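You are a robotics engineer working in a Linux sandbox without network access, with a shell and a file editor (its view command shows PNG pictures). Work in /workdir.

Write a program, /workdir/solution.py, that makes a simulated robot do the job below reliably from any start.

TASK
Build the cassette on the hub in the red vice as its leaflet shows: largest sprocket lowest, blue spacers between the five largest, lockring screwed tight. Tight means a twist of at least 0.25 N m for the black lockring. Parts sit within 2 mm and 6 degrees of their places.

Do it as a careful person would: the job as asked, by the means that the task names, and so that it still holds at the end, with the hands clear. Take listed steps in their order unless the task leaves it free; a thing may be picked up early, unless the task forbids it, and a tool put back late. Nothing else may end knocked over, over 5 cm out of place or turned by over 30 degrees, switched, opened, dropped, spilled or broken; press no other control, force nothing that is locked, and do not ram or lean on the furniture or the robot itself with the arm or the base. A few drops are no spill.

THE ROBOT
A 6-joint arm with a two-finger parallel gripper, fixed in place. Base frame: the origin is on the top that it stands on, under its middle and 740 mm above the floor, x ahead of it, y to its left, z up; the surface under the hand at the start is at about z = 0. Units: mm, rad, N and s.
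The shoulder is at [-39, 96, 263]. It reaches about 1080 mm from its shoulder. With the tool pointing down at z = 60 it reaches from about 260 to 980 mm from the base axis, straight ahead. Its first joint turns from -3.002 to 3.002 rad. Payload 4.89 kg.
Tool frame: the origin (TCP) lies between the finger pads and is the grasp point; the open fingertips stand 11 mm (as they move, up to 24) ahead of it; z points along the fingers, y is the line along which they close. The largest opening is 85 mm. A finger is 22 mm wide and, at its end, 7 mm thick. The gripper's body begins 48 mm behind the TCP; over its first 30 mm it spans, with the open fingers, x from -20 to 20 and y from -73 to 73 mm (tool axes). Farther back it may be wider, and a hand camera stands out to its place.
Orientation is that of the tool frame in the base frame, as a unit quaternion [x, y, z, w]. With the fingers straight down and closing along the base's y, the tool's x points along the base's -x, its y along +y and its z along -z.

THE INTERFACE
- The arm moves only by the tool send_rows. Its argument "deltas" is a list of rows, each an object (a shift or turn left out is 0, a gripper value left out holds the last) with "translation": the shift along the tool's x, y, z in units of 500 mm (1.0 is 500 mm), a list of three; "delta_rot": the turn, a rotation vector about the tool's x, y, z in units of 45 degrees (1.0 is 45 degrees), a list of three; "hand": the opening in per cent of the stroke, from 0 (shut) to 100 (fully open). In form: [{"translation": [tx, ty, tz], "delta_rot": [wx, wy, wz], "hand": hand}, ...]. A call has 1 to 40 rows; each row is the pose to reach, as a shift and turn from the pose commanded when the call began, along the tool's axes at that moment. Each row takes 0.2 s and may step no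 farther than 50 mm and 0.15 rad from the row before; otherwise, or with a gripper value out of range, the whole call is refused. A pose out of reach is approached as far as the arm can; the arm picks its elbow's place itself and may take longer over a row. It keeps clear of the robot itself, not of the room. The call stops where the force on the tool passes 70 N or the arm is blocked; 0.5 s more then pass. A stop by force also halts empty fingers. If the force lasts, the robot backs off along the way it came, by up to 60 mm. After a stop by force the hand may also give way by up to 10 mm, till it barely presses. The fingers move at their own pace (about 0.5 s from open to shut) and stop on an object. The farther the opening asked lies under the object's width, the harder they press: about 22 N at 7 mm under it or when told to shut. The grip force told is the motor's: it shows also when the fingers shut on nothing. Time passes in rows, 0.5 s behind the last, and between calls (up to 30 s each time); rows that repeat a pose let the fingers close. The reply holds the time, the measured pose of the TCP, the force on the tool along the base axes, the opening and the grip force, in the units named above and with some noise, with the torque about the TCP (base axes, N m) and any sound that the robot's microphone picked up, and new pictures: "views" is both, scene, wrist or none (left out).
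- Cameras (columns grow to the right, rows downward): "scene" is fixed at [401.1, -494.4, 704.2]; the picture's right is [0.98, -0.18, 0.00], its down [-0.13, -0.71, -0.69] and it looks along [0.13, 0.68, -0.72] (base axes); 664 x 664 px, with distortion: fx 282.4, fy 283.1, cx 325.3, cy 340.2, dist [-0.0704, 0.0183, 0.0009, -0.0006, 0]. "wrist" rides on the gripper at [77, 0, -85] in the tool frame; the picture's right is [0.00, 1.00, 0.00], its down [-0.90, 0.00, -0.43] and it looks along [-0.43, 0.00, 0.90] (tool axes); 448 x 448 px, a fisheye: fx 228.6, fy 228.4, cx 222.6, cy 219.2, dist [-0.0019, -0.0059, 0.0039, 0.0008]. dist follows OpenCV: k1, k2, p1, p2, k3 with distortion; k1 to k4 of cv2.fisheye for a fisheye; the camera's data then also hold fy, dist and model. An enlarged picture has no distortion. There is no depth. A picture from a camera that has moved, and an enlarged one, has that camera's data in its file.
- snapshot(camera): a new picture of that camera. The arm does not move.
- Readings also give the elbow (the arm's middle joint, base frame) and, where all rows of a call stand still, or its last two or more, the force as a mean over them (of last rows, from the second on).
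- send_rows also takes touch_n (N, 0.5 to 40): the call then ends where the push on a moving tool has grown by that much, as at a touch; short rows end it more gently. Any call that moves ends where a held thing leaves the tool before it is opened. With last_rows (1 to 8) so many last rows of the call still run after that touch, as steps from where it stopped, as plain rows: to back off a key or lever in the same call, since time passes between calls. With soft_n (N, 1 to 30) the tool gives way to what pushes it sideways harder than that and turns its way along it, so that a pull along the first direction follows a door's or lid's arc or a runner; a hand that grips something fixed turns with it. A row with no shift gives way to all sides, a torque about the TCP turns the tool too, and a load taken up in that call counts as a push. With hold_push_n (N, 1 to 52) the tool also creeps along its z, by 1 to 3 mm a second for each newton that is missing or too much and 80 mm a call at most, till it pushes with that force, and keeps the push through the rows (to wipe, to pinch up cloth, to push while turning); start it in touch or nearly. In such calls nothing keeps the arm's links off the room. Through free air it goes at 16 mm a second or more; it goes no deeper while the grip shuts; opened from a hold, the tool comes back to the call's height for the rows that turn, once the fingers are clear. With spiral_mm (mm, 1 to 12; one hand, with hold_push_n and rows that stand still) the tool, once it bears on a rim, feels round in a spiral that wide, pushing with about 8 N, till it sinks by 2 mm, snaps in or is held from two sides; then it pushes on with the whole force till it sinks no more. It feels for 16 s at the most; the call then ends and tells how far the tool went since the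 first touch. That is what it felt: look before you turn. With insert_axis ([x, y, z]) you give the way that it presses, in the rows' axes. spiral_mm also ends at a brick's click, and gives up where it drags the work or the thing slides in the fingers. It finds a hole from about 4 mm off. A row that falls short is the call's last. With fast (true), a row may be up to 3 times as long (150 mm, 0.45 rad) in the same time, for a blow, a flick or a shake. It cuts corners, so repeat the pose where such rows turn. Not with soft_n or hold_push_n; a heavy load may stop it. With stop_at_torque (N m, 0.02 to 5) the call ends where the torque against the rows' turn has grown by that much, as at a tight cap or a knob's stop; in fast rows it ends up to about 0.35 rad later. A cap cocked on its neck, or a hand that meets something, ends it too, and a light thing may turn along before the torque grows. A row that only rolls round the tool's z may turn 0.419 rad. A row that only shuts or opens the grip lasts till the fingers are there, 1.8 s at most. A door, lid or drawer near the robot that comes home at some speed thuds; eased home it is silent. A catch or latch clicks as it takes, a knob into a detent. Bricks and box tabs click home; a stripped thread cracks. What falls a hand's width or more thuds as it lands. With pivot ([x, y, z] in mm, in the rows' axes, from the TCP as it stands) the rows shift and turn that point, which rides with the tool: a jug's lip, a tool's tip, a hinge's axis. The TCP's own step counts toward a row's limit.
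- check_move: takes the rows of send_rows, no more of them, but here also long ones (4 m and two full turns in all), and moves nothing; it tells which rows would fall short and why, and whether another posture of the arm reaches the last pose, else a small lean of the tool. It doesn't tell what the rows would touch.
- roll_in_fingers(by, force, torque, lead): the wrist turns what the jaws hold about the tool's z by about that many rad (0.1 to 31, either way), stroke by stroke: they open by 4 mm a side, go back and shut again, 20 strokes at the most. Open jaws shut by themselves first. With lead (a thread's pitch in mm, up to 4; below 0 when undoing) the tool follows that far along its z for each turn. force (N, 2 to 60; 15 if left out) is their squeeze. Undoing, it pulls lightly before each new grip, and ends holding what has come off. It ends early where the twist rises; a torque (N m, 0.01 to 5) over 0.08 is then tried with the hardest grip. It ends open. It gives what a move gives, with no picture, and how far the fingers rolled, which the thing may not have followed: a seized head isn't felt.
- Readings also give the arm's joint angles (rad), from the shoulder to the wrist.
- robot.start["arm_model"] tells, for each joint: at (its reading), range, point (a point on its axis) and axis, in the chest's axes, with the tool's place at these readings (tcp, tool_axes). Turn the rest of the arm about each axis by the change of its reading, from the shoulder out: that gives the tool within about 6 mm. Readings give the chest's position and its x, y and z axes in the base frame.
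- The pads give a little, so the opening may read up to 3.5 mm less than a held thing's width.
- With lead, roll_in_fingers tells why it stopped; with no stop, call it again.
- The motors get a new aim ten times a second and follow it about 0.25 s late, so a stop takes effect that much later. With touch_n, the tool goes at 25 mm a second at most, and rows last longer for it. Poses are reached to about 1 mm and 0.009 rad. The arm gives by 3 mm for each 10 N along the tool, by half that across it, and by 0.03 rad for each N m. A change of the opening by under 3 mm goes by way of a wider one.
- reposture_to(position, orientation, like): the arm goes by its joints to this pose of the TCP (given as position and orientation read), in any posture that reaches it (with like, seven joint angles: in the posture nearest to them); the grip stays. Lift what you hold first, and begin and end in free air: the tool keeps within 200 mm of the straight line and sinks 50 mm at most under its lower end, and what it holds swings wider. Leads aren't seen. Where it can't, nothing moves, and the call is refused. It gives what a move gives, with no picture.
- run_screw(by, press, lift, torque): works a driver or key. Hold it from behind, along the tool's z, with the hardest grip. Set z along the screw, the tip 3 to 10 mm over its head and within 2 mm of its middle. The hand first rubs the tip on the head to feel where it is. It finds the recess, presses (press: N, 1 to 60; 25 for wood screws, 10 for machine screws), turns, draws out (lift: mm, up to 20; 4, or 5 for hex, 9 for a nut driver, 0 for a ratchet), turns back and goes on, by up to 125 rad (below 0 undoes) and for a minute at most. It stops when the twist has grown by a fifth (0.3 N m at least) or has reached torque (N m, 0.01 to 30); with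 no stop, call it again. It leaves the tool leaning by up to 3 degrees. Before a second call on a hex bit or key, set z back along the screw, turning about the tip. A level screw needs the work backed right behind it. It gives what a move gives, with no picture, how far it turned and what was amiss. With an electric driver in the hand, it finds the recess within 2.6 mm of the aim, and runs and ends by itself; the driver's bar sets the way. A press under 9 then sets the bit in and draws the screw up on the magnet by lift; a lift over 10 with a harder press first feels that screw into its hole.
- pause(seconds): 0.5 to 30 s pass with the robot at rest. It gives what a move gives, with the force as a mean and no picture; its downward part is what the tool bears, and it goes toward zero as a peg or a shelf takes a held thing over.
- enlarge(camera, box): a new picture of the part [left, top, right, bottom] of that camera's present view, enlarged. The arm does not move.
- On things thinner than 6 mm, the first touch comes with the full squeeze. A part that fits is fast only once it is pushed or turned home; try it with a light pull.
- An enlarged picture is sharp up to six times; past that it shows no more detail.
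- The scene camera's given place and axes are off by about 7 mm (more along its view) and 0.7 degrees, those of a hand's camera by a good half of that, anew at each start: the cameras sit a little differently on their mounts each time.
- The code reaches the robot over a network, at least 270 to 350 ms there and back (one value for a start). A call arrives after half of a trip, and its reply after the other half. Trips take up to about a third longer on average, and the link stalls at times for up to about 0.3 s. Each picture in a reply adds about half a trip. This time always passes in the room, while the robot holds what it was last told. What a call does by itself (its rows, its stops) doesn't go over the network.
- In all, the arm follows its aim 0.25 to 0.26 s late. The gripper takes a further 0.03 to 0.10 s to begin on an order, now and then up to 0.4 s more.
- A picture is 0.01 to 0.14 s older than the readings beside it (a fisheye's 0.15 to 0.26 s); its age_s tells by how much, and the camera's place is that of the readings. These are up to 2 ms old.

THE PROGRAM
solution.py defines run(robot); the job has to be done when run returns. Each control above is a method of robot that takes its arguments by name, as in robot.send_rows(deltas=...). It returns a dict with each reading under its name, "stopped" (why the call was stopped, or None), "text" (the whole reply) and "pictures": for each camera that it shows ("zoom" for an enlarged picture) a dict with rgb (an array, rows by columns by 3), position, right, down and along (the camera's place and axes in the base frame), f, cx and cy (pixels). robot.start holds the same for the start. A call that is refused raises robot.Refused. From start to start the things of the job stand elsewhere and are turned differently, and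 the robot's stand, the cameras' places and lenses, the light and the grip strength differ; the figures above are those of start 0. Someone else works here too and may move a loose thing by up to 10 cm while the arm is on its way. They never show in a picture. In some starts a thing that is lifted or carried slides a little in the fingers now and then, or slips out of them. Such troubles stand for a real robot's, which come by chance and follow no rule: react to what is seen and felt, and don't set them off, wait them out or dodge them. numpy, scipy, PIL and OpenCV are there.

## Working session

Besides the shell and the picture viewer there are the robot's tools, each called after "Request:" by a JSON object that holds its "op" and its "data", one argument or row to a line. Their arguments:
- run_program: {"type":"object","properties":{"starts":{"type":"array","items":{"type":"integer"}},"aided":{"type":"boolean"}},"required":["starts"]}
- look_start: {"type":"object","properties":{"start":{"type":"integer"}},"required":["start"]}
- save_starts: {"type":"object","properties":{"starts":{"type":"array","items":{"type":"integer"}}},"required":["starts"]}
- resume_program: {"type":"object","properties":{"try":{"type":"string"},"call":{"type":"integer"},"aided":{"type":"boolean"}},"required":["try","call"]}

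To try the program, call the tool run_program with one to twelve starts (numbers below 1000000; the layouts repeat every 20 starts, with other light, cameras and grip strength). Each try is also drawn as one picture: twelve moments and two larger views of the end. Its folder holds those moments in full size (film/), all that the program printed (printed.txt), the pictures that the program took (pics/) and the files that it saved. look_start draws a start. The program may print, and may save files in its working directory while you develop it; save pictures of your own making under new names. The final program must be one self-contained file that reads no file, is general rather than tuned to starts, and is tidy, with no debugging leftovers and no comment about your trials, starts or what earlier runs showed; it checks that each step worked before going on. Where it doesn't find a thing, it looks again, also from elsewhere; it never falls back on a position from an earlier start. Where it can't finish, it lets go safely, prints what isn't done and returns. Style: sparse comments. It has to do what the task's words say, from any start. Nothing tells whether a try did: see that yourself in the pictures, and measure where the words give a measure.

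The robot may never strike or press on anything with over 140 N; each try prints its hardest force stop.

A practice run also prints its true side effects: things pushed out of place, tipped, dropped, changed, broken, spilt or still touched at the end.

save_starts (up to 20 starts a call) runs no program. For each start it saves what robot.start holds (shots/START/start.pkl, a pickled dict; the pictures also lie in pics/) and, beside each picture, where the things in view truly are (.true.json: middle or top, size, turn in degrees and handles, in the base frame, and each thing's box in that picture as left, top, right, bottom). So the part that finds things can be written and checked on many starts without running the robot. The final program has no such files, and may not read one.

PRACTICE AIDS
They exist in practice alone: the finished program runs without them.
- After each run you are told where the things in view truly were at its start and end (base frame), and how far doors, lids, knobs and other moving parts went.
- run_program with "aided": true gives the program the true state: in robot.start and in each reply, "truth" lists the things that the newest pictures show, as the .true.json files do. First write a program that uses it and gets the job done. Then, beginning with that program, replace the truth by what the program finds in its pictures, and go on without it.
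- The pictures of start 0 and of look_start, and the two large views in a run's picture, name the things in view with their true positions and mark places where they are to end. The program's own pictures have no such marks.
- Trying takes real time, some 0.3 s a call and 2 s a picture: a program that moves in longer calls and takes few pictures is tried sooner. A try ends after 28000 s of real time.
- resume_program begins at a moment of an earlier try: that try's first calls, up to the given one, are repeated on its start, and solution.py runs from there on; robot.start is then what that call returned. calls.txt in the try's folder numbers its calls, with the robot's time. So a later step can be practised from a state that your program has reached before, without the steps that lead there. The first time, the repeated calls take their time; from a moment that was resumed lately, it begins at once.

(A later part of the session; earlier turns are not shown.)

```bash
cd /workdir && cat src/a_vision.py
```

```text
"""Builds the seven-speed cassette on the hub in the red vice. Units: mm, rad, N."""
import math
from dataclasses import dataclass

import cv2
import numpy as np
from scipy import ndimage as ndi
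from scipy.optimize import least_squares
from scipy.spatial.transform import Rotation as Rot

UP = np.array([0.0, 0.0, 1.0])
DOWN = np.diag([-1.0, 1.0, -1.0])
SPLINE = math.tau / 9

# The hub, with heights from the top of its splines.
HUB_HEIGHT, SEAT, AXLE_TOP = 147.0, -29.4, 13.0
RAIL_TOP = 13.6
VICE = (60.0, 42.0)
THREAD_PITCH, LOCKRING_HOME = 1.05, 8.8
TOOTH = [1.0, 0.96, 0.6, 0.12, -0.69, -1.42, -2.08, -2.6, -3.12, -3.52, -3.68, -3.83, -3.9]
BENCH_TINT = np.array([-0.115, -0.12])


def wrap(angle, period=math.tau):
    return (angle + period / 2) % period - period / 2


def turn(axis, angle):
    return Rot.from_euler(axis, angle).as_matrix()


def heading(angle):
    return np.array([math.cos(angle), math.sin(angle), 0.0])


def azimuth(v):
    return math.atan2(v[1], v[0])


def apart(a, b):
    return math.hypot(a[0] - b[0], a[1] - b[1])


@dataclass
class Pose:
    p: np.ndarray
    R: np.ndarray

    def __mul__(self, other):
        return Pose(self.p + self.R @ other.p, self.R @ other.R)

    def inverse(self):
        return Pose(-self.R.T @ self.p, self.R.T)

    def shifted(self, by):
        return Pose(self.p + by, self.R)

    def nudged(self, x):
        return Pose(self.p + x[:3], Rot.from_rotvec(x[3:6]).as_matrix() @ self.R)

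    @property
    def yaw(self):
        return azimuth(self.R[:, 1]) - math.pi / 2

    @property
    def tilt(self):
        return math.acos(min(1.0, abs(self.R[2, 2])))


def level(p, yaw=0.0):
    return Pose(np.array(p, float), turn('z', yaw))


def hand_down(p, yaw):
    return Pose(np.array(p, float), turn('z', yaw) @ DOWN)


# ---------------------------------------------------------------- shapes
# An outline has a row per point: place, tangent, and the depth of the wall whose foot is seen instead.

def outline(radius, angles, z=0.0, hole=False, wall=0.0):
    def at(t):
        r = radius(t) if callable(radius) else radius
        return np.stack([r * np.cos(t), r * np.sin(t), np.full_like(t, z)], -1)
    tangent = at(angles + 0.004) - at(angles - 0.004)
    tangent /= np.linalg.norm(tangent, axis=1, keepdims=True) * (-1 if hole else 1)
    return np.column_stack([at(angles), tangent, np.full(len(angles), wall)])


def around(n):
    return (np.arange(n) + 0.5) * math.tau / n


def spline_outline(outer, inner, half_deg, hole=False):
    k = np.arange(9)[:, None] * 40.0
    rows = [outline(outer, np.radians(k + np.linspace(2 - half_deg, half_deg - 2, 5)).ravel(), hole=hole),
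            outline(inner, np.radians(k + np.linspace(half_deg + 2, 38 - half_deg, 5)).ravel(), hole=hole)]
    for side in (-1, 1):
        radial = np.array([heading(t) for t in np.radians(k + side * half_deg).ravel()])
        for r in (0.35 * outer + 0.65 * inner, 0.65 * outer + 0.35 * inner):
            rows.append(np.column_stack([radial * r, radial * (side if hole else -side), np.zeros(9)]))
    return np.vstack(rows)


@dataclass(frozen=True, eq=False)
class Kind:
    """A kind of part; its origin is the middle of its top face."""
    name: str
    colour: str
    teeth: int
    radius: float
    bore: float
    height: float
    bite: float  # how far the fingertips reach below the top face
    edges: np.ndarray

    @property
    def width(self):
        return 2 * self.radius * (math.cos(math.pi / self.teeth) if self.teeth else 1)

    @property
    def rim(self):
        return self.edges[np.hypot(self.edges[:, 0], self.edges[:, 1]) > self.bore + 1.5]

    @property
    def rest(self):
        return self.height + (0 if self.colour == 'black' else RAIL_TOP)


def sprocket(teeth, height, bite):
    pitch = 6.35 / math.sin(math.pi / teeth)

    def radius(t):
        return pitch + np.interp(np.abs((t * teeth / math.tau) % 1 - 0.5) * 24, np.arange(13), TOOTH)
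    edges = np.vstack([outline(radius, around(teeth * 12)), spline_outline(17.42, 16.28, 12, hole=True)])
    return Kind(f'{teeth}-tooth sprocket', 'grey', teeth, pitch + 1, 16.8, height, bite, edges)


SPACER = Kind('spacer', 'blue', 0, 20.78, 17.6, 3.15, 8.0,
              np.vstack([outline(20.78, around(120), wall=3.15), outline(17.6, around(80), hole=True, wall=3.15)]))
LOCKRING = Kind('lockring', 'black', 0, 20.4, 11.1, 13.0, 8.0,
                np.vstack([outline(lambda t: 20.25 + 0.22 * np.cos(24 * t), around(168), wall=7.6),
                           outline(11.12, around(60), hole=True, wall=np.nan)]))
STACK = [sprocket(18, 1.85, 8.0), SPACER, sprocket(17, 1.85, 8.0), SPACER, sprocket(16, 1.85, 8.0), SPACER,
         sprocket(15, 1.85, 8.0), SPACER, sprocket(14, 1.85, 8.0), sprocket(13, 5.0, 8.0), sprocket(12, 5.0, 6.8)]
KINDS = list(dict.fromkeys(STACK)) + [LOCKRING]
HUB_EDGES = np.vstack([spline_outline(17.08, 16.02, 8), outline(28.9, around(90), z=-34.4)])


# ---------------------------------------------------------------- pictures

def project(pic, points):
    d = np.asarray(points, float) - pic['position']
    x, y, z = d @ pic['right'], d @ pic['down'], d @ pic['along']
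    k = pic.get('dist')
    if pic.get('model') == 'fisheye':
        r = np.hypot(x, y) + 1e-12
        t = np.arctan2(r, z)
        s = t * (1 + k[0] * t ** 2 + k[1] * t ** 4 + k[2] * t ** 6 + k[3] * t ** 8) / r
        u, v = x * s, y * s
    else:
        u, v = x / np.maximum(z, 1), y / np.maximum(z, 1)
        if k is not None:
            r2 = u * u + v * v
            s = 1 + k[0] * r2 + k[1] * r2 ** 2 + k[4] * r2 ** 3
            u, v = (u * s + 2 * k[2] * u * v + k[3] * (r2 + 2 * u * u),
                    v * s + k[2] * (r2 + 2 * v * v) + 2 * k[3] * u * v)
    return np.stack([pic['cx'] + pic['f'] * u, pic['cy'] + pic.get('fy', pic['f']) * v], -1)


def seen_from(pic, camera):
    return dict(pic, position=camera.p, right=camera.R[:, 0], down=camera.R[:, 1], along=camera.R[:, 2])


def camera_of(pic):
    axes = np.array([pic['right'], pic['down'], pic['along']]).T
    return Pose(np.array(pic['position'], float), Rot.from_matrix(axes).as_matrix())


def pixels(pic, uv):
    uv = uv.clip(-9, 9999).astype(np.float32)
    return cv2.remap(pic['rgb'].astype(np.float32), uv[..., 0], uv[..., 1], cv2.INTER_LINEAR,
                     borderMode=cv2.BORDER_REPLICATE)


def in_view(pic, uv, margin=0):
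    h, w = pic['rgb'].shape[:2]
    return (uv.min(-1) > margin) & (uv[..., 0] < w - 1 - margin) & (uv[..., 1] < h - 1 - margin)


def sample(pic, points):
    uv = project(pic, points)
    d = points - pic['position']
    return pixels(pic, uv), in_view(pic, uv) & (d @ pic['along'] > 0.5 * np.linalg.norm(d, axis=-1))


def grid(plane, half, step):
    g = np.arange(-round(half / step), round(half / step) + 1) * step
    return plane.p + g[None, :, None] * plane.R[:, 0] + g[:, None, None] * plane.R[:, 1]


def disc(radius):
    return cv2.getStructuringElement(cv2.MORPH_ELLIPSE, (2 * radius + 1, 2 * radius + 1))


def chroma(rgb):
    log = np.log(rgb + 6.0)
    return log[..., [0, 2]] - log[..., [1]]


def white_point(rgb, ok):
    """The camera's colour cast, taken from the green bench."""
    c = chroma(rgb)
    bench = ok & (c[..., 0] < -0.04) & (c.sum(-1) < -0.13) & (rgb[..., 1] > 40)
    return np.median(c[bench], axis=0) - BENCH_TINT if bench.sum() > 200 else np.zeros(2)


def colours(rgb, ok, white):
    """How much each pixel looks like each material, from 0 to 1."""
    def ramp(x, zero, one):
        return np.clip((x - zero) / (one - zero), 0, 1)
    a, b = np.moveaxis(chroma(rgb) - white, -1, 0)
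    green, warm, light = -(a + b) / 2, (a - b) / 2, rgb.mean(-1)
    bench = (green > 0.06) & (np.abs(warm) < 0.09)
    wood = (a > 0.1) & (b < -0.75 * a)
    ground = ok & (bench | wood)
    light = light / (np.median(light[ground]) if ground.sum() > 50 else 110.0)
    plain = ramp(np.abs(warm), 0.14, 0.08)
    maps = dict(bench=bench, wood=wood, red=(a > 0.22) & (b > -0.42 * a),
                grey=plain * ramp(green, 0.085, 0.04) * ramp(light, 0.55, 0.75),
                paper=plain * ramp(green, 0.085, 0.04) * ramp(light, 1.0, 1.2),
                blue=ramp(-warm, 0.03, 0.13),
                black=plain * ramp(green, 0.11, 0.06) * ramp(light, 0.85, 0.65))
    return {name: (m * ok).astype(np.float32) for name, m in maps.items()}


def band_mean(image, step, inner, outer):
    n = int(outer / step)
    r = np.hypot(*np.mgrid[-n:n + 1, -n:n + 1]) * step
    kernel = ((r >= inner) & (r <= outer)).astype(np.float32)
    return cv2.filter2D(image, -1, kernel / kernel.sum(), borderType=cv2.BORDER_CONSTANT)


def ring_score(like, step, kind):
    """Near 1 where a part of this kind lies centred."""
    rim = kind.radius - (3.0 if kind.teeth else 0.0)
    score = band_mean(like, step, kind.bore + 0.5, rim - 0.5)
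    score -= 0.6 * band_mean(like, step, rim + 1.5, rim + 7)
    return score - (0.25 if kind is LOCKRING else 0.6) * band_mean(like, step, 0.3 * kind.bore, kind.bore - 2.5)


def peaks(score, points, spacing, floor, count):
    score, found = score.copy(), []
    while len(found) < count and score.max() > floor:
        at = points[np.unravel_index(score.argmax(), score.shape)]
        found.append((float(score.max()), at))
        score[np.linalg.norm(points - at, axis=-1) < spacing] = floor
    return found


def sightings(maps, points):
    """What may be parts on a map of 1 mm a pixel: (colour, score, place, radius)."""
    found = []
    for kind in (SPACER, LOCKRING):
        score = ring_score(maps[kind.colour], 1, kind)
        found += [(kind.colour, s, at, kind.radius) for s, at in peaks(score, points, 25, 0.3, 6)]
    score = np.max([ring_score(maps['grey'], 1, kind) for kind in KINDS if kind.teeth], axis=0)
    for s, at in peaks(score, points, 35, 0.45, 12):
        r = np.linalg.norm(points - at, axis=-1)
        area = maps['grey'][(r > 19) & (r < 41)].sum()
        found.append(('grey', s, at, math.sqrt(area / math.pi + 19 ** 2) + 1.4))
    return found


def vice_guesses(pic):
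    """Red things on the bench, the ones between wooden trays first."""
    points = grid(level([0, 0, 15]), 1000, 4)
    rgb, ok = sample(pic, points)
    r = np.hypot(points[..., 0], points[..., 1])
    ok &= (r > 250) & (r < 1000)
    c = colours(rgb, ok, white_point(rgb, ok))
    red, bench, wood = (cv2.blur(c[m], (n, n)) for m, n in (('red', 21), ('bench', 51), ('wood', 91)))
    found = []
    for score, at in peaks(np.sqrt(red.clip(0)) * bench * (0.02 + wood), points, 120, 2e-3, 3):
        near = (c['red'] > 0) & (np.linalg.norm(points - at, axis=-1) < 80)
        found.append((score, points[near].mean(0)))
    return found


def hub_top(pic, near, search):
    """The black body inside its bright flange."""
    points = grid(level(near), search + 22, 0.5)
    rgb, ok = sample(pic, points)
    light = np.log(rgb.mean(-1) + 5)
    contrast = np.minimum(band_mean(light, 0.5, 17.5, 21), band_mean(light, 0.5, 0, 5))
    contrast = (contrast - band_mean(light, 0.5, 10, 15.5)) * (band_mean(ok.astype(np.float32), 0.5, 0, 21) > 0.99)
    found = peaks(contrast, points, 30, 0.3, 1)
    return found[0][1] if found else None


def vice_angle(pic, hub, white):
    """The direction of the vice's base plate, to a quarter turn."""
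    points = grid(level([hub[0], hub[1], 5]), 70, 0.5)
    red = cv2.morphologyEx(colours(*sample(pic, points), white)['red'], cv2.MORPH_OPEN, disc(2)) > 0
    if red.sum() < 400:
        return None
    return math.radians(cv2.minAreaRect(points[red][:, :2].astype(np.float32))[2])


# ---------------------------------------------------------------- outline fitting

def placed(edges, pose):
    return edges[:, :3] @ pose.R.T + pose.p


def find_edges(pic, edges, pose, reach):
    """The outline's points in view, the picture's edges nearest to them, and the edges' normals."""
    edges = edges.copy()
    eye = pose.R.T @ (pic['position'] - pose.p) - edges[:, :3]
    facing = eye[:, 0] * edges[:, 4] - eye[:, 1] * edges[:, 3] > 0
    edges[facing, 2] -= edges[facing, 6]
    edges = edges[np.isfinite(edges[:, 2])]
    points = placed(edges, pose)
    uv = project(pic, points)
    t = project(pic, points + 0.1 * edges[:, 3:6] @ pose.R.T) - uv
    normal = np.stack([t[:, 1], -t[:, 0]], -1) / np.linalg.norm(t, axis=1, keepdims=True).clip(1e-9)
    s = np.arange(-reach - 3, reach + 3.1, 0.5)
    slope = ndi.gaussian_filter1d(np.sqrt(pixels(pic, uv[:, None] + normal[:, None] * s[:, None]) + 4), 1.6, 1, 1)
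    light = slope.mean(-1)
    strength = np.sqrt(light ** 2 + 3 * ((slope - light[..., None]) ** 2).sum(-1))
    peak = strength * (strength >= ndi.maximum_filter1d(strength, 3, 1)) * (np.abs(s) <= reach)
    k = (peak * np.exp(-0.5 * (s / reach) ** 2)).argmax(1).clip(1, len(s) - 2)
    i = np.arange(len(k))
    a, b, c = strength[i, k - 1], strength[i, k], strength[i, k + 1]
    offset = s[k] + 0.25 * (a - c) / np.minimum(a - 2 * b + c, -1e-6)
    ok = (peak[i, k] > 0.05) & in_view(pic, uv, 3)
    return edges[ok], (uv + normal * offset[:, None])[ok], normal[ok], len(edges)


def misfit(pic, pose, match):
    edges, found, normal, _ = match
    return ((project(pic, placed(edges, pose)) - found) * normal).sum(1)


def fit(pic, edges, pose, reaches=(10, 7, 4, 3, 2), free=(0, 1, 2, 3, 4, 5)):
    """The pose that lays an outline on the picture, and the share of the outline that then lies on edges."""
    free = list(free)
    scale = np.array([1, 1, 1, 0.04, 0.04, 0.04])[free]

    def moved(x):
        step = np.zeros(6)
        step[free] = x * scale
        return pose.nudged(step)
    for reach in reaches:
        match = find_edges(pic, edges, pose, reach) if len(edges) >= 25 else [[]]
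        if len(match[0]) < 25:
            return pose, 0.0
        best = least_squares(lambda x: np.r_[misfit(pic, moved(x), match), 0.05 * x], np.zeros(len(free)),
                             loss='cauchy', f_scale=reach / 5, max_nfev=8)
        pose = moved(best.x)
    return pose, float((np.abs(misfit(pic, pose, match)) < 0.8).sum() / match[3])


def lobe_phase(pic, plane, white, count, inner, outer):
    """The turn about the plane's axis at which the grey metal has a gap, of so many round it."""
    t = around(720)
    r = np.linspace(inner, outer, 7)[:, None, None]
    points = plane.p + r * (np.cos(t)[:, None] * plane.R[:, 0] + np.sin(t)[:, None] * plane.R[:, 1])
    rgb, ok = sample(pic, points)
    metal = colours(rgb, ok, white)['grey'].mean(0) + 0.3 * np.log(rgb.mean((0, 2)) + 5)
    return np.angle(-(metal * np.exp(1j * count * t)).sum()) / count


def index_sprocket(pic, kind, pose):
    """Of the turns that lay the teeth alike, the one that also fits the lugs and the printed number."""
    def score(p):
        bore = kind.edges[kind.teeth * 12:]
        lugs = (np.abs(misfit(pic, p, find_edges(pic, bore, p, 3))) < 1.2).sum() / len(bore)
        middle = (17.4 + kind.radius - 4.9) / 2
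        patch = grid(p * level([0, -middle, 0]), 1.6, 0.2)
        light = np.log(sample(pic, patch)[0].mean(-1) + 5)
        return lugs + 0.5 * min(light.std(), 0.25)
    return max((pose * level([0, 0, 0], k * math.tau / kind.teeth) for k in range(kind.teeth)), key=score)


def match_part(pic, kind, plane, white, search):
    """Finds a part near a plane's origin and about level with it: its pose and how well it fits."""
    points = grid(plane, kind.radius + search + 8, 0.5)
    score = ring_score(colours(*sample(pic, points), white)[kind.colour], 0.5, kind)
    score[np.linalg.norm(points - plane.p, axis=-1) > search] = 0
    found = peaks(score, points, 20, 0.1, 1)
    if not found:
        return plane, 0.0
    pose = Pose(found[0][1], plane.R)
    if not kind.teeth:
        pose, _ = fit(pic, kind.edges, pose, (16, 12, 8, 5), free=(0, 1, 2, 3, 4))
        turns = (0.0, 0.087, 0.175) if kind is LOCKRING else (0.0,)
        return max((fit(pic, kind.edges, pose * level([0, 0, 0], t), (4, 3, 2)) for t in turns), key=lambda r: r[1])
    pose = pose * level([0, 0, 0], lobe_phase(pic, pose, white, kind.teeth, kind.radius - 4.5, kind.radius - 0.5))
    pose, quality = fit(pic, kind.rim, pose, (14, 10, 7, 4, 3))
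    if quality < 0.3:
        return pose, 0.0
    return fit(pic, kind.edges, index_sprocket(pic, kind, pose), (3, 2))


def rail_direction(pic, pose, kind, white):
    """Which way the tray's rails run under a part; None where there are none."""
    points = grid(level([pose.p[0], pose.p[1], RAIL_TOP]), kind.radius + 18, 0.5)
    rgb, ok = sample(pic, points)
    wood = cv2.erode(colours(rgb, ok, white)['wood'], disc(4)) > 0
    if wood.mean() < 0.1:
        return None
    light = cv2.GaussianBlur(np.log(rgb.mean(-1) + 5), (0, 0), 1)
    slope = cv2.Sobel(light, -1, 1, 0) + 1j * cv2.Sobel(light, -1, 0, 1)
    return np.angle((slope[wood] ** 2).sum()) / 2 + math.pi / 2


def calibrate(views, hub, mount):
    """The hub's pose and the camera's true mount, from (picture, tool pose, matched edges) of several views."""
    def poses(x):
        return hub.nudged(np.r_[x[:3], 0, 0, x[3]]), mount.nudged(x[4:10])

    def residuals(x):
        h, m = poses(x)
        jitter = x[10:].reshape(-1, 3)
        rows = [misfit(seen_from(pic, (tool * m).shifted(j)), h, match) for (pic, tool, match), j in zip(views, jitter)]
        return np.concatenate(rows + [x[4:7] / 8, x[7:10] / 0.014, x[10:] / 0.3])
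    scale = np.r_[1, 1, 1, 0.02, 1, 1, 1, 0.01, 0.01, 0.01, np.full(3 * len(views), 0.3)]
    x = least_squares(residuals, np.zeros(len(scale)), x_scale=scale, max_nfev=30).x
    return *poses(x), float(np.abs(x[10:]).max())
```

```bash
cd /workdir && cat src/b_robot.py
```

```text
# ---------------------------------------------------------------- the arm and its camera

CAMERA_PITCH = 0.4449
MOUNT = Pose(np.array([77.0, 0.0, -84.2]), turn('y', -CAMERA_PITCH) @ turn('z', math.pi / 2))
STROKE = 85.0


class Trouble(Exception):
    """The job can't go on."""


class Mishap(Exception):
    """This attempt at a part has failed."""


def fingertips(gap):
    """How far ahead of the TCP the fingers end."""
    return math.sqrt(57.15 ** 2 - (gap / 2 - 5.4) ** 2) - 32.7


def hand_hull(gap):
    """Points round the fingers, their links, the palm and the camera's bracket, in the tool's frame."""
    def box(x0, x1, y, *zs):
        t = np.linspace(0, 1, 25)[:, None]
        corners = np.array([[x0, -y], [x1, -y], [x1, y], [x0, y], [x0, -y]])
        ring = np.vstack([a + t * (b - a) for a, b in zip(corners, corners[1:])])
        return [np.column_stack([ring, np.full(len(ring), z)]) for z in zs]
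    palm = [outline(38.0, around(36), z)[:, :3] for z in (-96, -130)]
    return np.vstack(box(-11, 11, gap / 2 + 12, 24, 0) + box(-20, 20, max(70, gap / 2 + 35), -18, -55, -90)
                     + box(-56, 100, 16, -76, -120) + palm)


def wrist_turn(pose):
    return wrap(pose.yaw - azimuth(pose.p))


def leg(a, b, step):
    """Poses from a to b, turning the way that keeps the last joint off its stops."""
    spin = wrist_turn(b) - wrist_turn(a) + wrap(azimuth(b.p) - azimuth(a.p))
    lean = Rot.from_matrix((turn('z', spin) @ a.R).T @ b.R).as_rotvec()
    n = max(1, math.ceil(np.linalg.norm(b.p - a.p) / step), math.ceil((abs(spin) + np.linalg.norm(lean)) / 0.14))
    return [Pose(a.p + (b.p - a.p) * t, turn('z', spin * t) @ a.R @ Rot.from_rotvec(lean * t).as_matrix())
            for t in np.arange(1, n + 1) / n]


def nearest(path, point):
    """The pose on a path that lies nearest to a point."""
    poses = [Pose(a.p + (b.p - a.p) * t, b.R) for a, b in zip(path, path[1:]) for t in np.linspace(0, 1, 21)]
    return min(poses, key=lambda pose: np.linalg.norm(pose.p - point))


class Arm:
    def __init__(self, robot):
        self.robot = robot
        self.lens = robot.start['pictures']['wrist']
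        self.mount = MOUNT
        self.read(robot.start)

    def read(self, reply, aim=None):
        """Takes in a reply; aim is the pose that is now commanded, where that is known."""
        self.reply = reply
        self.tool = Pose(np.array(reply['position'], float), Rot.from_quat(reply['orientation']).as_matrix())
        self.gap = reply['finger_gap']
        self.aim = aim if aim is not None and np.linalg.norm(aim.p - self.tool.p) < 7 else self.tool
        return reply

    def rows(self, poses, gap=None):
        rows = []
        for pose in poses:
            d = self.aim.inverse() * pose
            rows.append({'translation': (d.p / 500).tolist(),
                         'delta_rot': (Rot.from_matrix(d.R).as_rotvec() / (math.pi / 4)).tolist()})
            if gap is not None:
                rows[-1]['hand'] = float(np.clip(100 * gap / STROKE, 0, 100))
        return rows

    def send(self, poses, gap=None, **options):
        start = self.aim
        reply = self.robot.send_rows(deltas=self.rows(poses, gap), **options)
        arrived = not reply['stopped'] and 'out of reach' not in reply['text']
        aim = poses[-1] if arrived and 'hold_push_n' not in options else None
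        if "on the row's line" in reply['text']:
            aim = nearest([start] + poses, np.array(reply['position']))
        self.read(reply, aim)
        if not arrived: dbg('   stopped:', str(reply['stopped'])[:60], self.tool.p, reply['contact_force'])  #D
        if 'sound' in reply['text'] or 'heard' in reply['text']: dbg('   SOUND', [l for l in reply['text'].split('\n') if 'sound' in l or 'heard' in l])  #D
        return arrived

    def move(self, *targets, gap=None, step=45.0, **options):
        """Goes through the poses in turn; False if it was stopped or fell short."""
        path = []
        for target in targets:
            path += leg(path[-1] if path else self.aim, target, step)
        return all(self.send(path[k:k + 40], gap, **options) for k in range(0, len(path), 40))

    def trimmed(self, pose):
        """The aim that brings the tool to a pose near by, allowing for how far it now lags its aim."""
        return Pose(pose.p + self.aim.p - self.tool.p, self.aim.R @ self.tool.R.T @ pose.R)

    def reaches(self, pose):
        return 'fall short' not in self.robot.check_move(deltas=self.rows([pose]))['text']

    def grip(self, gap):
        self.send([self.aim] * 3, gap)

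    def feel_in(self, width):
        """Presses lightly and circles till what is held sinks into its place."""
        self.send([self.aim] * 10, hold_push_n=6, spiral_mm=width, insert_axis=(-self.aim.R[2]).tolist())

    def roll(self, by, **options):
        return self.read(self.robot.roll_in_fingers(by=by, lead=math.copysign(THREAD_PITCH, by), **options))

    def picture(self, box):
        """An enlarged picture. Its camera's place is a second reading of the tool's pose, so both are blended."""
        pic = self.robot.enlarge(camera='wrist', box=[int(round(v)) for v in box])['pictures']['zoom']
        told = camera_of(pic) * MOUNT.inverse()
        self.tool = Pose(0.6 * told.p + 0.4 * np.array(self.reply['position']), told.R)
        pic = seen_from(pic, self.tool * self.mount)
        keep(pic, self.tool)  #D
        return pic

    def look(self, centre, radius):
        rim = centre + radius * np.array([heading(t) for t in around(16)])
        uv = project(seen_from(self.lens, self.tool * self.mount), rim)
        half = float(np.clip(np.ptp(uv, axis=0).max() / 2, 32, 150))
        u, v = ((uv.max(0) + uv.min(0)) / 2).clip(half, len(self.lens['rgb']) - 1 - half)
        return self.picture([u - half, v - half, u + half, v + half])


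# ---------------------------------------------------------------- the job

class Job:
    def __init__(self, robot):
        self.arm = Arm(robot)
        self.white = np.zeros(2)
        self.hub = None
        self.built = []
        self.seen = []
        self.grasp = None
        self.bench = grid(level([0, 0, 0]), 1200, 4)
        self.room = np.full(self.bench.shape[:2], 999.0)

    @property
    def cruise(self):
        """A height of the TCP at which anything held clears the axle."""
        return (self.hub.p[2] if self.hub else HUB_HEIGHT) + AXLE_TOP + 45

    @property
    def stack_top(self):
        return self.hub.p[2] + SEAT + sum(kind.height for kind in self.built)

    def travel(self, target, **options):
        """Up, across and down to a pose."""
        here = self.arm.aim
        route = [pose.shifted(UP * (self.cruise - pose.p[2])) for pose in (here, target) if pose.p[2] < self.cruise - 3]
        return self.arm.move(*route, target, **options)

    def hover(self, camera_place, yaw, pitch=0.0, roll=0.0):
        R = hand_down(camera_place, yaw).R @ turn('y', pitch) @ turn('x', roll)
        return Pose(camera_place - R @ self.arm.mount.p, R)

    # ------------------------------------------------------------ finding the hub

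    def vice_places(self):
        arm = self.arm
        guesses = [g for pic in arm.robot.start['pictures'].values() for g in vice_guesses(pic)]
        yield from (at for _, at in sorted(guesses, key=lambda g: -g[0])[:4])
        for side in (0.0, 0.7, -0.7):
            yaw = 0.4 + side
            self.travel(hand_down(450 * heading(yaw) + 420 * UP, yaw))
            pic = arm.robot.snapshot(camera='wrist')['pictures']['wrist']
            yield from (at for _, at in vice_guesses(pic)[:2])

    def find_hub(self):
        arm = self.arm
        for guess in self.vice_places():
            top = np.array([guess[0], guess[1], HUB_HEIGHT])
            high = self.hover(top + 290 * UP, azimuth(top))
            if not arm.reaches(high) or not self.travel(high, gap=STROKE):
                continue
            pic = arm.look(top, 110)
            self.white = white_point(*sample(pic, grid(level(top - HUB_HEIGHT * UP), 200, 2)))
            top = hub_top(pic, top, 75)
            plate = None if top is None else vice_angle(pic, top, self.white)
            if plate is not None and self.measure_hub(top, plate):
                return
        raise Trouble('the hub in the red vice was not found')

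    def measure_hub(self, top, plate):
        """Looks straight down on the hub with the hand in several attitudes, which also calibrates the camera."""
        arm, views = self.arm, []
        arm.mount, hub = MOUNT, level(top, plate)
        for height, side, pitch, roll in ((190, 0, 0, 0), (190, 0, 0.7, 0), (130, 1.4, 0, 0), (200, 1.4, 0.3, 0.4),
                                          (290, 0, 0.1, 0), (130, -1.4, 0, 0), (200, -1.4, 0.3, -0.4),
                                          (150, 0, -0.1, 0)):
            pose = self.hover(hub.p + height * UP, azimuth(top) + side, pitch, roll)
            if not arm.reaches(pose) or not arm.move(pose):
                continue
            pic = arm.look(hub.p, 30 if views else 34)
            centre = hub_top(pic, hub.p, 14)
            if centre is None:
                continue
            turns = [hub.yaw] if views else plate + np.arange(5) * SPLINE / 5
            found, quality = max((fit(pic, HUB_EDGES, level(centre, t), (14, 10, 7, 5, 3, 2)) for t in turns),
                                 key=lambda r: r[1])
            dbg('hub view', found.p, deg(found.yaw), deg(found.tilt), quality)  #D
            if quality > 0.55:
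                views.append((pic, arm.tool, find_edges(pic, HUB_EDGES, found, 1.5)))
                hub, arm.mount, jitter = calibrate(views, level(found.p, found.yaw), MOUNT)
                dbg('    ->', hub.p, deg(hub.yaw), arm.mount.p, deg(Rot.from_matrix(arm.mount.R @ MOUNT.R.T).as_rotvec()), jitter)  #D
            elif not views:
                return False
        if len(views) < 5 or jitter > 1.0:
            return False
        yaw = min(hub.yaw + np.arange(9) * SPLINE, key=lambda t: abs(wrap(t - plate, math.pi / 2)))
        self.hub = level(hub.p, wrap(yaw))
        dbg('HUB', self.hub.p, deg(self.hub.yaw), 'white', self.white)  #D
        return True

    # ------------------------------------------------------------ finding the parts

    def posts(self):
        """The vice, the hub and what is on it as round posts: radius and height."""
        top = self.hub.p[2]
        heights = top + SEAT + np.cumsum([kind.height for kind in self.built])
        return [(29.5, top + SEAT - 4), (17.5, top + 0.6), (9.0, top + AXLE_TOP),
                *zip([kind.radius for kind in self.built], heights)]

    def behind_hub(self, pic, points, margin=4.0):
        """Which points the hub hides."""
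        hidden = np.zeros(points.shape[:-1], bool)
        eye = pic['position'] - points
        across = self.hub.p[:2] - points[..., :2]
        for radius, height in self.posts():
            last = (height - points[..., 2]) / eye[..., 2]
            t = np.clip((across * eye[..., :2]).sum(-1) / (eye[..., :2] ** 2).sum(-1).clip(1e-6), 0, last)
            hidden |= (last > 0.005) & (np.linalg.norm(across - t[..., None] * eye[..., :2], axis=-1) < radius + margin)
        return hidden

    def survey(self, centre, yaw, height=350.0):
        """Notes the parts and the standing leaflets seen from above a place."""
        if not self.travel(hand_down([centre[0], centre[1], height], yaw), gap=STROKE):
            return
        for box in ([20, 40, 240, 260], [208, 40, 428, 260]):
            pic = self.arm.picture(box)
            points = grid(level([centre[0], centre[1], 14]), 1.35 * height, 1)
            rgb, ok = sample(pic, points)
            for sight in sightings(colours(rgb, ok & ~self.behind_hub(pic, points), self.white), points):
                same = [s for s in self.seen if s[0] == sight[0] and apart(s[2], sight[2]) < 15]
                if all(s[1] < sight[1] for s in same):
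                    self.forget(sight[2], sight[0])
                    self.seen.append(sight)
            rgb, ok = sample(pic, self.bench)
            paper = colours(rgb, ok & ~self.behind_hub(pic, self.bench), self.white)['paper'] > 0.5
            paper = cv2.morphologyEx(paper.astype(np.uint8), cv2.MORPH_CLOSE, disc(3))
            paper = cv2.morphologyEx(paper, cv2.MORPH_OPEN, disc(10))
            self.room = np.minimum(self.room, 4 * cv2.distanceTransform(1 - paper, cv2.DIST_L2, 3))
        dbg('seen', [(s[0], round(s[1], 2), int(s[2][0]), int(s[2][1]), round(s[3], 1)) for s in self.seen])  #D

    def forget(self, place, colour):
        self.seen = [s for s in self.seen if s[0] != colour or apart(s[2], place) > 15]

    def likely(self, kind):
        """The sightings that may be this part, the best first."""
        def doubt(s):
            return abs(s[3] - kind.radius) / 3 + 2 * (1 - s[1]) + apart(s[2], self.hub.p) / 2000
        fitting = [s for s in self.seen if s[0] == kind.colour and abs(s[3] - kind.radius) < 4.5]
        return [s[2] for s in sorted(fitting, key=doubt)]

    def refit(self, pic, kind, guess, search):
        """A part's pose near a close guess, and how well it fits."""
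        found = fit(pic, kind.edges, guess, (8, 5, 3, 2))
        if found[1] < (0.75 if kind.teeth else 0.55):
            found = max(found, match_part(pic, kind, guess, self.white, search), key=lambda r: r[1])
        return found

    def inspect(self, kind, place):
        """A closer look from above: the part's pose and the picture, or None."""
        def hub_in_the_way(yaw):
            return -min(apart(place - 45 * heading(yaw), self.hub.p), 110)
        yaw = min((azimuth(place) + side for side in (0, 1.3, -1.3, 2.5, -2.5)), key=hub_in_the_way)
        self.travel(hand_down([place[0], place[1], self.cruise], yaw), gap=STROKE)
        guess = level([place[0], place[1], kind.rest])
        pic = self.arm.look(guess.p, kind.radius + 22)
        pose, quality = match_part(pic, kind, guess, self.white, 18)
        if quality < 0.7:
            lower = match_part(pic, kind, level([place[0], place[1], kind.height + 3]), self.white, 18)
            pose, quality = max((pose, quality), lower, key=lambda r: r[1])
        dbg(' inspect', kind.name, pose.p, deg(pose.yaw), deg(pose.tilt), quality)  #D
        return (pose, pic) if quality > 0.45 and -3 < pose.p[2] < 60 else None

    def locate(self, kind):
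        tried = []
        for side in (None, 0.0, 1.57, -0.8, 0.8, -1.57, 2.4):
            if side is not None:
                self.survey(self.hub.p, azimuth(self.hub.p) + side)
            for place in self.likely(kind)[:3]:
                if any(apart(place, p) < 10 for p in tried):
                    continue
                found = self.inspect(kind, place)
                if found:
                    return found
                tried.append(place)
        raise Trouble(f'the {kind.name} was not found')

    # ------------------------------------------------------------ picking up

    def clearance(self, tool, gap):
        """How far the hand, coming down to this pose, stays from the hub, the vice and the leaflets."""
        hull = hand_hull(gap) @ tool.R.T + tool.p
        off = np.hypot(*(hull - self.hub.p)[:, :2].T)
        least = min(np.min(off[hull[:, 2] < height + 3] - r, initial=100) for r, height in [VICE, *self.posts()])
        room = ndi.map_coordinates(self.room, ((hull - self.bench[0, 0])[:, 1::-1] / 4).T, order=1, mode='nearest')
        return float(min(least, (room + 0.35 * hull[:, 2].clip(0) - 4).min()))

    @staticmethod
    def grasp_pose(kind, part, yaw, lean):
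        """The hand stands square to the part, but for a lean about the line along which it closes."""
        normal = part.R[:, 2] if part.tilt > 0.07 else UP
        R = Rot.align_vectors([normal], [UP])[0].as_matrix() @ turn('z', yaw) @ DOWN @ turn('y', lean)
        bite = kind.bite - 7 * abs(math.sin(lean))
        return Pose(part.p - normal * bite - R[:, 2] * fingertips(kind.width), R)

    def plan_grasp(self, kind, part, pic):
        """The hand's turn and lean: pads on the tips of two teeth, clear of the rails and of what stands near."""
        rails = rail_direction(pic, part, kind, self.white) if abs(part.p[2] - RAIL_TOP - kind.height) < 6 else None
        if kind.teeth:
            yaws = [part.yaw + side + k * math.tau / kind.teeth
                    for k in range(kind.teeth) for side in (math.pi / 2, -math.pi / 2)]
        else:
            yaws = (rails or 0.0) + np.arange(36) * math.tau / 36
        out = kind.radius + np.linspace(2, 13, 6)
        tips = np.array([[x, y, 0] for x in np.linspace(-11, 11, 9) for y in np.r_[out, -out]])

        def merit(plan):
            yaw, lean = plan
            tool = self.grasp_pose(kind, part, yaw, lean)
            clearance = self.clearance(tool, kind.width + 10)
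            score = min(clearance, 20) + 3 * min(clearance - 6, 0) - 45 * abs(lean) - 3 * abs(wrist_turn(tool))
            score -= 100 * (abs(wrist_turn(tool)) > 2.6)
            if kind.teeth:
                score -= 15 * (abs(wrap(yaw + self.hub.yaw - part.yaw - azimuth(self.hub.p))) > 2.4)
            if rails is not None:
                off = abs(wrap(yaw - rails, math.pi))
                score -= 5 * off + 10 * max(0.0, 14 - (kind.width / 2 * math.cos(off) - 11 * math.sin(off)))
            under = colours(*sample(pic, (tips @ turn('z', yaw).T + part.p)[None]), self.white)
            return score - 30 * (1 - (under['bench'] + under['wood']).mean())
        plans = sorted(((yaw, lean) for yaw in yaws for lean in (0, 0.2, -0.2, 0.35, -0.35)), key=merit, reverse=True)
        for plan in plans[:12]:
            if self.arm.reaches(self.grasp_pose(kind, part, *plan)):
                dbg(' plan', deg(plan[0]), plan[1], 'rails', None if rails is None else deg(rails), 'merit', merit(plan), 'clear', self.clearance(self.grasp_pose(kind, part, *plan), kind.width + 10))  #D
                return plan
        raise Trouble(f'the {kind.name} is out of reach')

    def pick(self, kind):
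        """Takes up a part and gives its pose in the hand."""
        arm = self.arm
        part, pic = self.locate(kind)
        plan = self.plan_grasp(kind, part, pic)
        opening = min(kind.width + 10, STROKE)
        grasp = self.grasp_pose(kind, part, *plan)
        self.travel(grasp.shifted(UP * (self.cruise - grasp.p[2])), gap=opening)
        guard = {'touch_n': 8} if self.clearance(grasp, opening) < 8 else {}
        if not arm.move(grasp.shifted(25 * UP), **guard):
            raise Mishap('the way to it is blocked')
        seen, quality = self.refit(arm.look(part.p, kind.radius + 8), kind, part, 6)
        dbg(' again', seen.p, deg(seen.yaw), deg(seen.tilt), quality)  #D
        if quality < 0.4 or (kind.teeth and abs(wrap(seen.yaw - part.yaw, math.tau / kind.teeth)) > 0.06):
            raise Mishap('it has moved')
        self.grasp = grasp = self.grasp_pose(kind, seen, *plan)
        # The fingers reach farther as they shut, so close to the ground the open ones first feel for it.
        low = seen.p[2] < kind.rest - 3 or seen.tilt > 0.07
        if low:
            opening = kind.width + 6
        growth = fingertips(kind.width) - fingertips(opening)
        arm.move(grasp.shifted(9 * UP), step=5, touch_n=4, gap=opening)
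        for _ in range(3):
            reached = arm.move(arm.trimmed(grasp.shifted(-growth * low * UP)), step=2, touch_n=4)
            miss = grasp.R.T @ (arm.tool.p - grasp.p)
            if low or not reached or (abs(miss[2]) < 0.7 and abs(miss).max() < 1.6):
                break
        dbg(' down', miss, reached)  #D
        if not reached and miss[2] + kind.bite - growth < 0.8:
            raise Mishap('the fingers do not get down beside it')
        if low or not reached:
            arm.move(arm.aim.shifted(growth * UP), step=2)
        arm.grip(0)
        dbg(' gripped', arm.gap, kind.width, arm.reply['grip_force'], arm.tool.p - grasp.p, arm.reply['contact_force'])  #D
        if not self.holding(kind):
            arm.grip(opening)
            raise Mishap('the grip missed')
        self.forget(part.p, kind.colour)
        held = arm.tool.inverse() * seen
        held.p[1] = 0.0
        self.carry(kind, arm.move(arm.aim.shifted(12 * UP), step=4))
        return held

    def holding(self, kind):
        return kind.width - 6 < self.arm.gap < 2 * kind.radius + 2 and self.arm.reply['grip_force'] > 5

    def carry(self, kind, arrived):
        if not self.holding(kind):
            raise Mishap('it slipped out')
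        if not arrived:
            raise Mishap('the arm was stopped')

    def let_go(self, kind):
        """Lays a held part back where it was taken from, and lifts the open hand clear."""
        arm = self.arm
        if self.holding(kind) and self.grasp is not None:
            self.travel(self.grasp.shifted(30 * UP))
            arm.move(self.grasp, step=3, touch_n=3)
            self.seen.append((kind.colour, 1.0, self.grasp.p, kind.radius))
            arm.grip(min(kind.width + 10, STROKE))
        elif arm.gap < 30:
            arm.grip(45)
        self.rise()

    def rise(self):
        aim = self.arm.aim
        if aim.p[2] < self.cruise - 3:
            self.arm.move(aim.shifted(UP * (self.cruise - aim.p[2])))

    # ------------------------------------------------------------ putting on

    def in_hand(self, kind, held, search):
        """Measures afresh how a part lies between the fingers."""
        arm = self.arm
        pic = arm.look((arm.tool * held).p, kind.radius + search + 2)
        guess = arm.tool * held
        pose, quality = self.refit(pic, kind, guess, search)
        dbg(' in hand', (arm.tool.inverse() * pose).p, 'moved', (arm.tool.inverse() * pose).p - held.p, 'tilt', deg(pose.tilt), 'dyaw', deg(wrap(pose.yaw - guess.yaw)), quality, arm.gap)  #D
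        if quality < 0.4:
            raise Mishap('it has shifted in the fingers')
        return arm.tool.inverse() * pose

    def onto_hub(self, kind, held, yaw, underside):
        """The tool's pose that sets the held part level on the hub's axis, its underside at that height."""
        return level([self.hub.p[0], self.hub.p[1], underside + kind.height], yaw) * held.inverse()

    def part_yaw(self, kind, held):
        """A sprocket goes on turned as the leaflet draws it, or by whole splines from that."""
        if kind.teeth:
            yaws = self.hub.yaw + SPLINE * np.array([0, 1, -1, 2, -2, 3, -3, 4, -4])
            return next(y for y in yaws if abs(wrist_turn(self.onto_hub(kind, held, y, 0))) < 2.5)
        tool = self.arm.tool
        return (tool * held).yaw + wrap(azimuth(self.hub.p) - tool.yaw)

    def lowest(self, kind, held):
        """How low a held part's underside can go before it seats or the fingertips meet a sprocket."""
        if kind is LOCKRING:
            return self.hub.p[2] - 1.0
        corners = np.array([[x, y * self.arm.gap / 2, fingertips(self.arm.gap)] for x in (-11, 11) for y in (-1, 1)])
        overhang = -((corners - held.p) @ held.R[:, 2]).min() - kind.height
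        if self.built and self.built[-1] is SPACER:
            overhang -= SPACER.height
        return self.stack_top + (max(overhang, 0.0) if self.built else 0.0)

    def slide_on(self, kind, held):
        """Carries a part over the axle and lowers it onto the splines or into the thread."""
        arm, top = self.arm, self.hub.p[2]

        def underside():
            return (arm.tool * held).p[2] - kind.height
        over = self.onto_hub(kind, held, self.part_yaw(kind, held), top + AXLE_TOP + 14)
        self.carry(kind, self.travel(over.shifted(50 * over.R[:, 0] * [1, 1, 0])))
        held = self.in_hand(kind, held, 10)
        yaw = self.part_yaw(kind, held)
        self.carry(kind, arm.move(self.onto_hub(kind, held, yaw, top + AXLE_TOP + 8)))
        for twist in (0.0, 0.04, -0.04, 0.0):
            arm.move(self.onto_hub(kind, held, yaw + twist, top + 3), step=5, touch_n=4)
            self.carry(kind, True)
            held = self.in_hand(kind, held, 4)
            dbg(' off', (arm.tool * held).p - self.hub.p, deg(wrap((arm.tool * held).yaw - yaw)), deg((arm.tool * held).tilt))  #D
            lowest = self.lowest(kind, held)
            arm.move(*(arm.trimmed(self.onto_hub(kind, held, yaw + twist, z)) for z in (top + 1.5, lowest - 1.5)),
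                     step=2, touch_n=5)
            dbg(' lowered: top', underside() - top, 'lowest', underside() - lowest, 'xy', ((arm.tool * held).p - self.hub.p)[:2], arm.reply['contact_force'])  #D
            if underside() > min(lowest + 0.6, top - 2) and self.holding(kind):
                arm.feel_in(2)
                dbg(' felt: top', underside() - top, 'lowest', underside() - lowest, 'xy', ((arm.tool * held).p - self.hub.p)[:2], arm.reply['contact_force'])  #D
            if lowest + 1.5 < underside() < top - 3 and self.holding(kind):
                arm.move(arm.aim.shifted((lowest - 1 - underside()) * UP), step=2, touch_n=8)
                dbg(' pushed: lowest', underside() - lowest)  #D
            self.carry(kind, True)
            if kind is LOCKRING or underside() < max(top - 3, lowest + 0.5):
                arm.grip(min(kind.width + 9, STROKE))
                return yaw
        raise Mishap('it does not go on')

    def seated(self, kind, yaw):
        """Whether the picture shows the part lying flat at its height in the stack."""
        want = level([self.hub.p[0], self.hub.p[1], self.stack_top + kind.height], yaw)
        pic = self.arm.look(want.p, kind.radius + 6)
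        rim = kind.rim[~self.behind_hub(pic, placed(kind.rim, want), 0.8)]
        if kind.teeth:
            pose, quality = fit(pic, rim, want, (10, 7, 5, 3, 2))
        else:
            pose, _ = fit(pic, rim, want, (14, 10, 8), free=(2,))
            _, quality = fit(pic, rim, pose, (8, 5, 3, 2), free=(0, 1, 2))
        dbg(' seated', pose.p[2] - want.p[2], 'yaw', deg(wrap(pose.yaw - yaw)), 'tilt', deg(pose.tilt), quality, len(rim))  #D
        return quality > 0.42 and -2.5 < pose.p[2] - want.p[2] < 1.0 and pose.tilt < 0.07

    def press_home(self, kind, yaw):
        """Pushes a part down the splines with the fingertips; whether it then lies at its height."""
        gap, top = 37.5, self.stack_top + kind.height
        tool = hand_down([self.hub.p[0], self.hub.p[1], self.hub.p[2] + AXLE_TOP + 5 + fingertips(gap)], yaw)
        self.arm.move(tool)
        self.arm.grip(gap)
        self.arm.move(self.arm.trimmed(hand_down([*tool.p[:2], top - 2 + fingertips(gap)], yaw)), step=2, touch_n=8)
        felt = self.arm.tool.p[2] - fingertips(self.arm.gap) - top
        dbg(' pressed', felt)  #D
        self.arm.move(tool, step=8)
        return -2.2 < felt < 0.5

    def put_on(self, kind):
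        yaw = self.slide_on(kind, self.pick(kind))
        if kind is LOCKRING:
            return self.screw_down()
        side = self.arm.aim.yaw
        if not (self.seated(kind, yaw) or any(self.press_home(kind, side + t) for t in (0, 0.8, -0.8))):
            raise Mishap('it is not seated')

    # ------------------------------------------------------------ the lockring

    def ring_height(self, guess):
        """How far the lockring's top stands over the splines."""
        pic = self.arm.look(self.hub.p + guess * UP, 30)
        ring, quality = match_part(pic, LOCKRING, level(self.hub.p + guess * UP), self.white, 4)
        dbg(' ring', ring.p - self.hub.p, deg(ring.tilt), quality)  #D
        if quality < 0.4 or apart(ring.p, self.hub.p) > 3:
            raise Mishap('it is not on the thread')
        return ring.p[2] - self.hub.p[2]

    def screw_down(self):
        arm, height = self.arm, LOCKRING.height + 0.5
        for _ in range(8):
            height = self.ring_height(height)
            tips = self.hub.p + UP * (height - 5.7)
            arm.move(arm.trimmed(hand_down(tips + UP * fingertips(LOCKRING.width), arm.aim.yaw)), step=2, touch_n=5, gap=50)
            mark(self, 'roll')  #D
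            left = (height - LOCKRING_HOME) / THREAD_PITCH * math.tau
            if left > 10:
                reply = arm.roll(min(12.5, left - 4))
            else:
                reply = arm.roll(10.0, torque=0.4)
            dbg(' rolled', reply.get('fingers rolled'), reply.get('strokes'), reply['stopped'], arm.tool.p, arm.gap)  #D
            if left <= 10 and 'torque asked for' in reply['text']:
                self.ring_height(LOCKRING_HOME)
                return
            height -= reply.get('fingers rolled', 0) / math.tau * THREAD_PITCH
        raise Trouble('the lockring did not come tight')

    def build(self):
        if self.hub is None:
            self.find_hub()
            for side in (0.0, 1.57):
                self.survey(self.hub.p, azimuth(self.hub.p) + side)
        for kind in (STACK + [LOCKRING])[len(self.built):]:
            for _ in range(6):
                mark(self, kind.name)  #D
                try:
                    self.put_on(kind)
                    break
                except Mishap as mishap:
                    print(f'Trying the {kind.name} again: {mishap}.')
                    dbg('MISHAP', mishap)  #D
                    self.let_go(kind)
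                    if 'slipped' in str(mishap):
                        self.seen = []
            else:
                raise Trouble(f'the {kind.name} could not be fitted')
            self.built.append(kind)
        self.rise()


def run(robot):
    job = Job(robot)
    try:
        job.build()
        print('Done.')
    except Trouble as trouble:
        print('Not done:', trouble)
```

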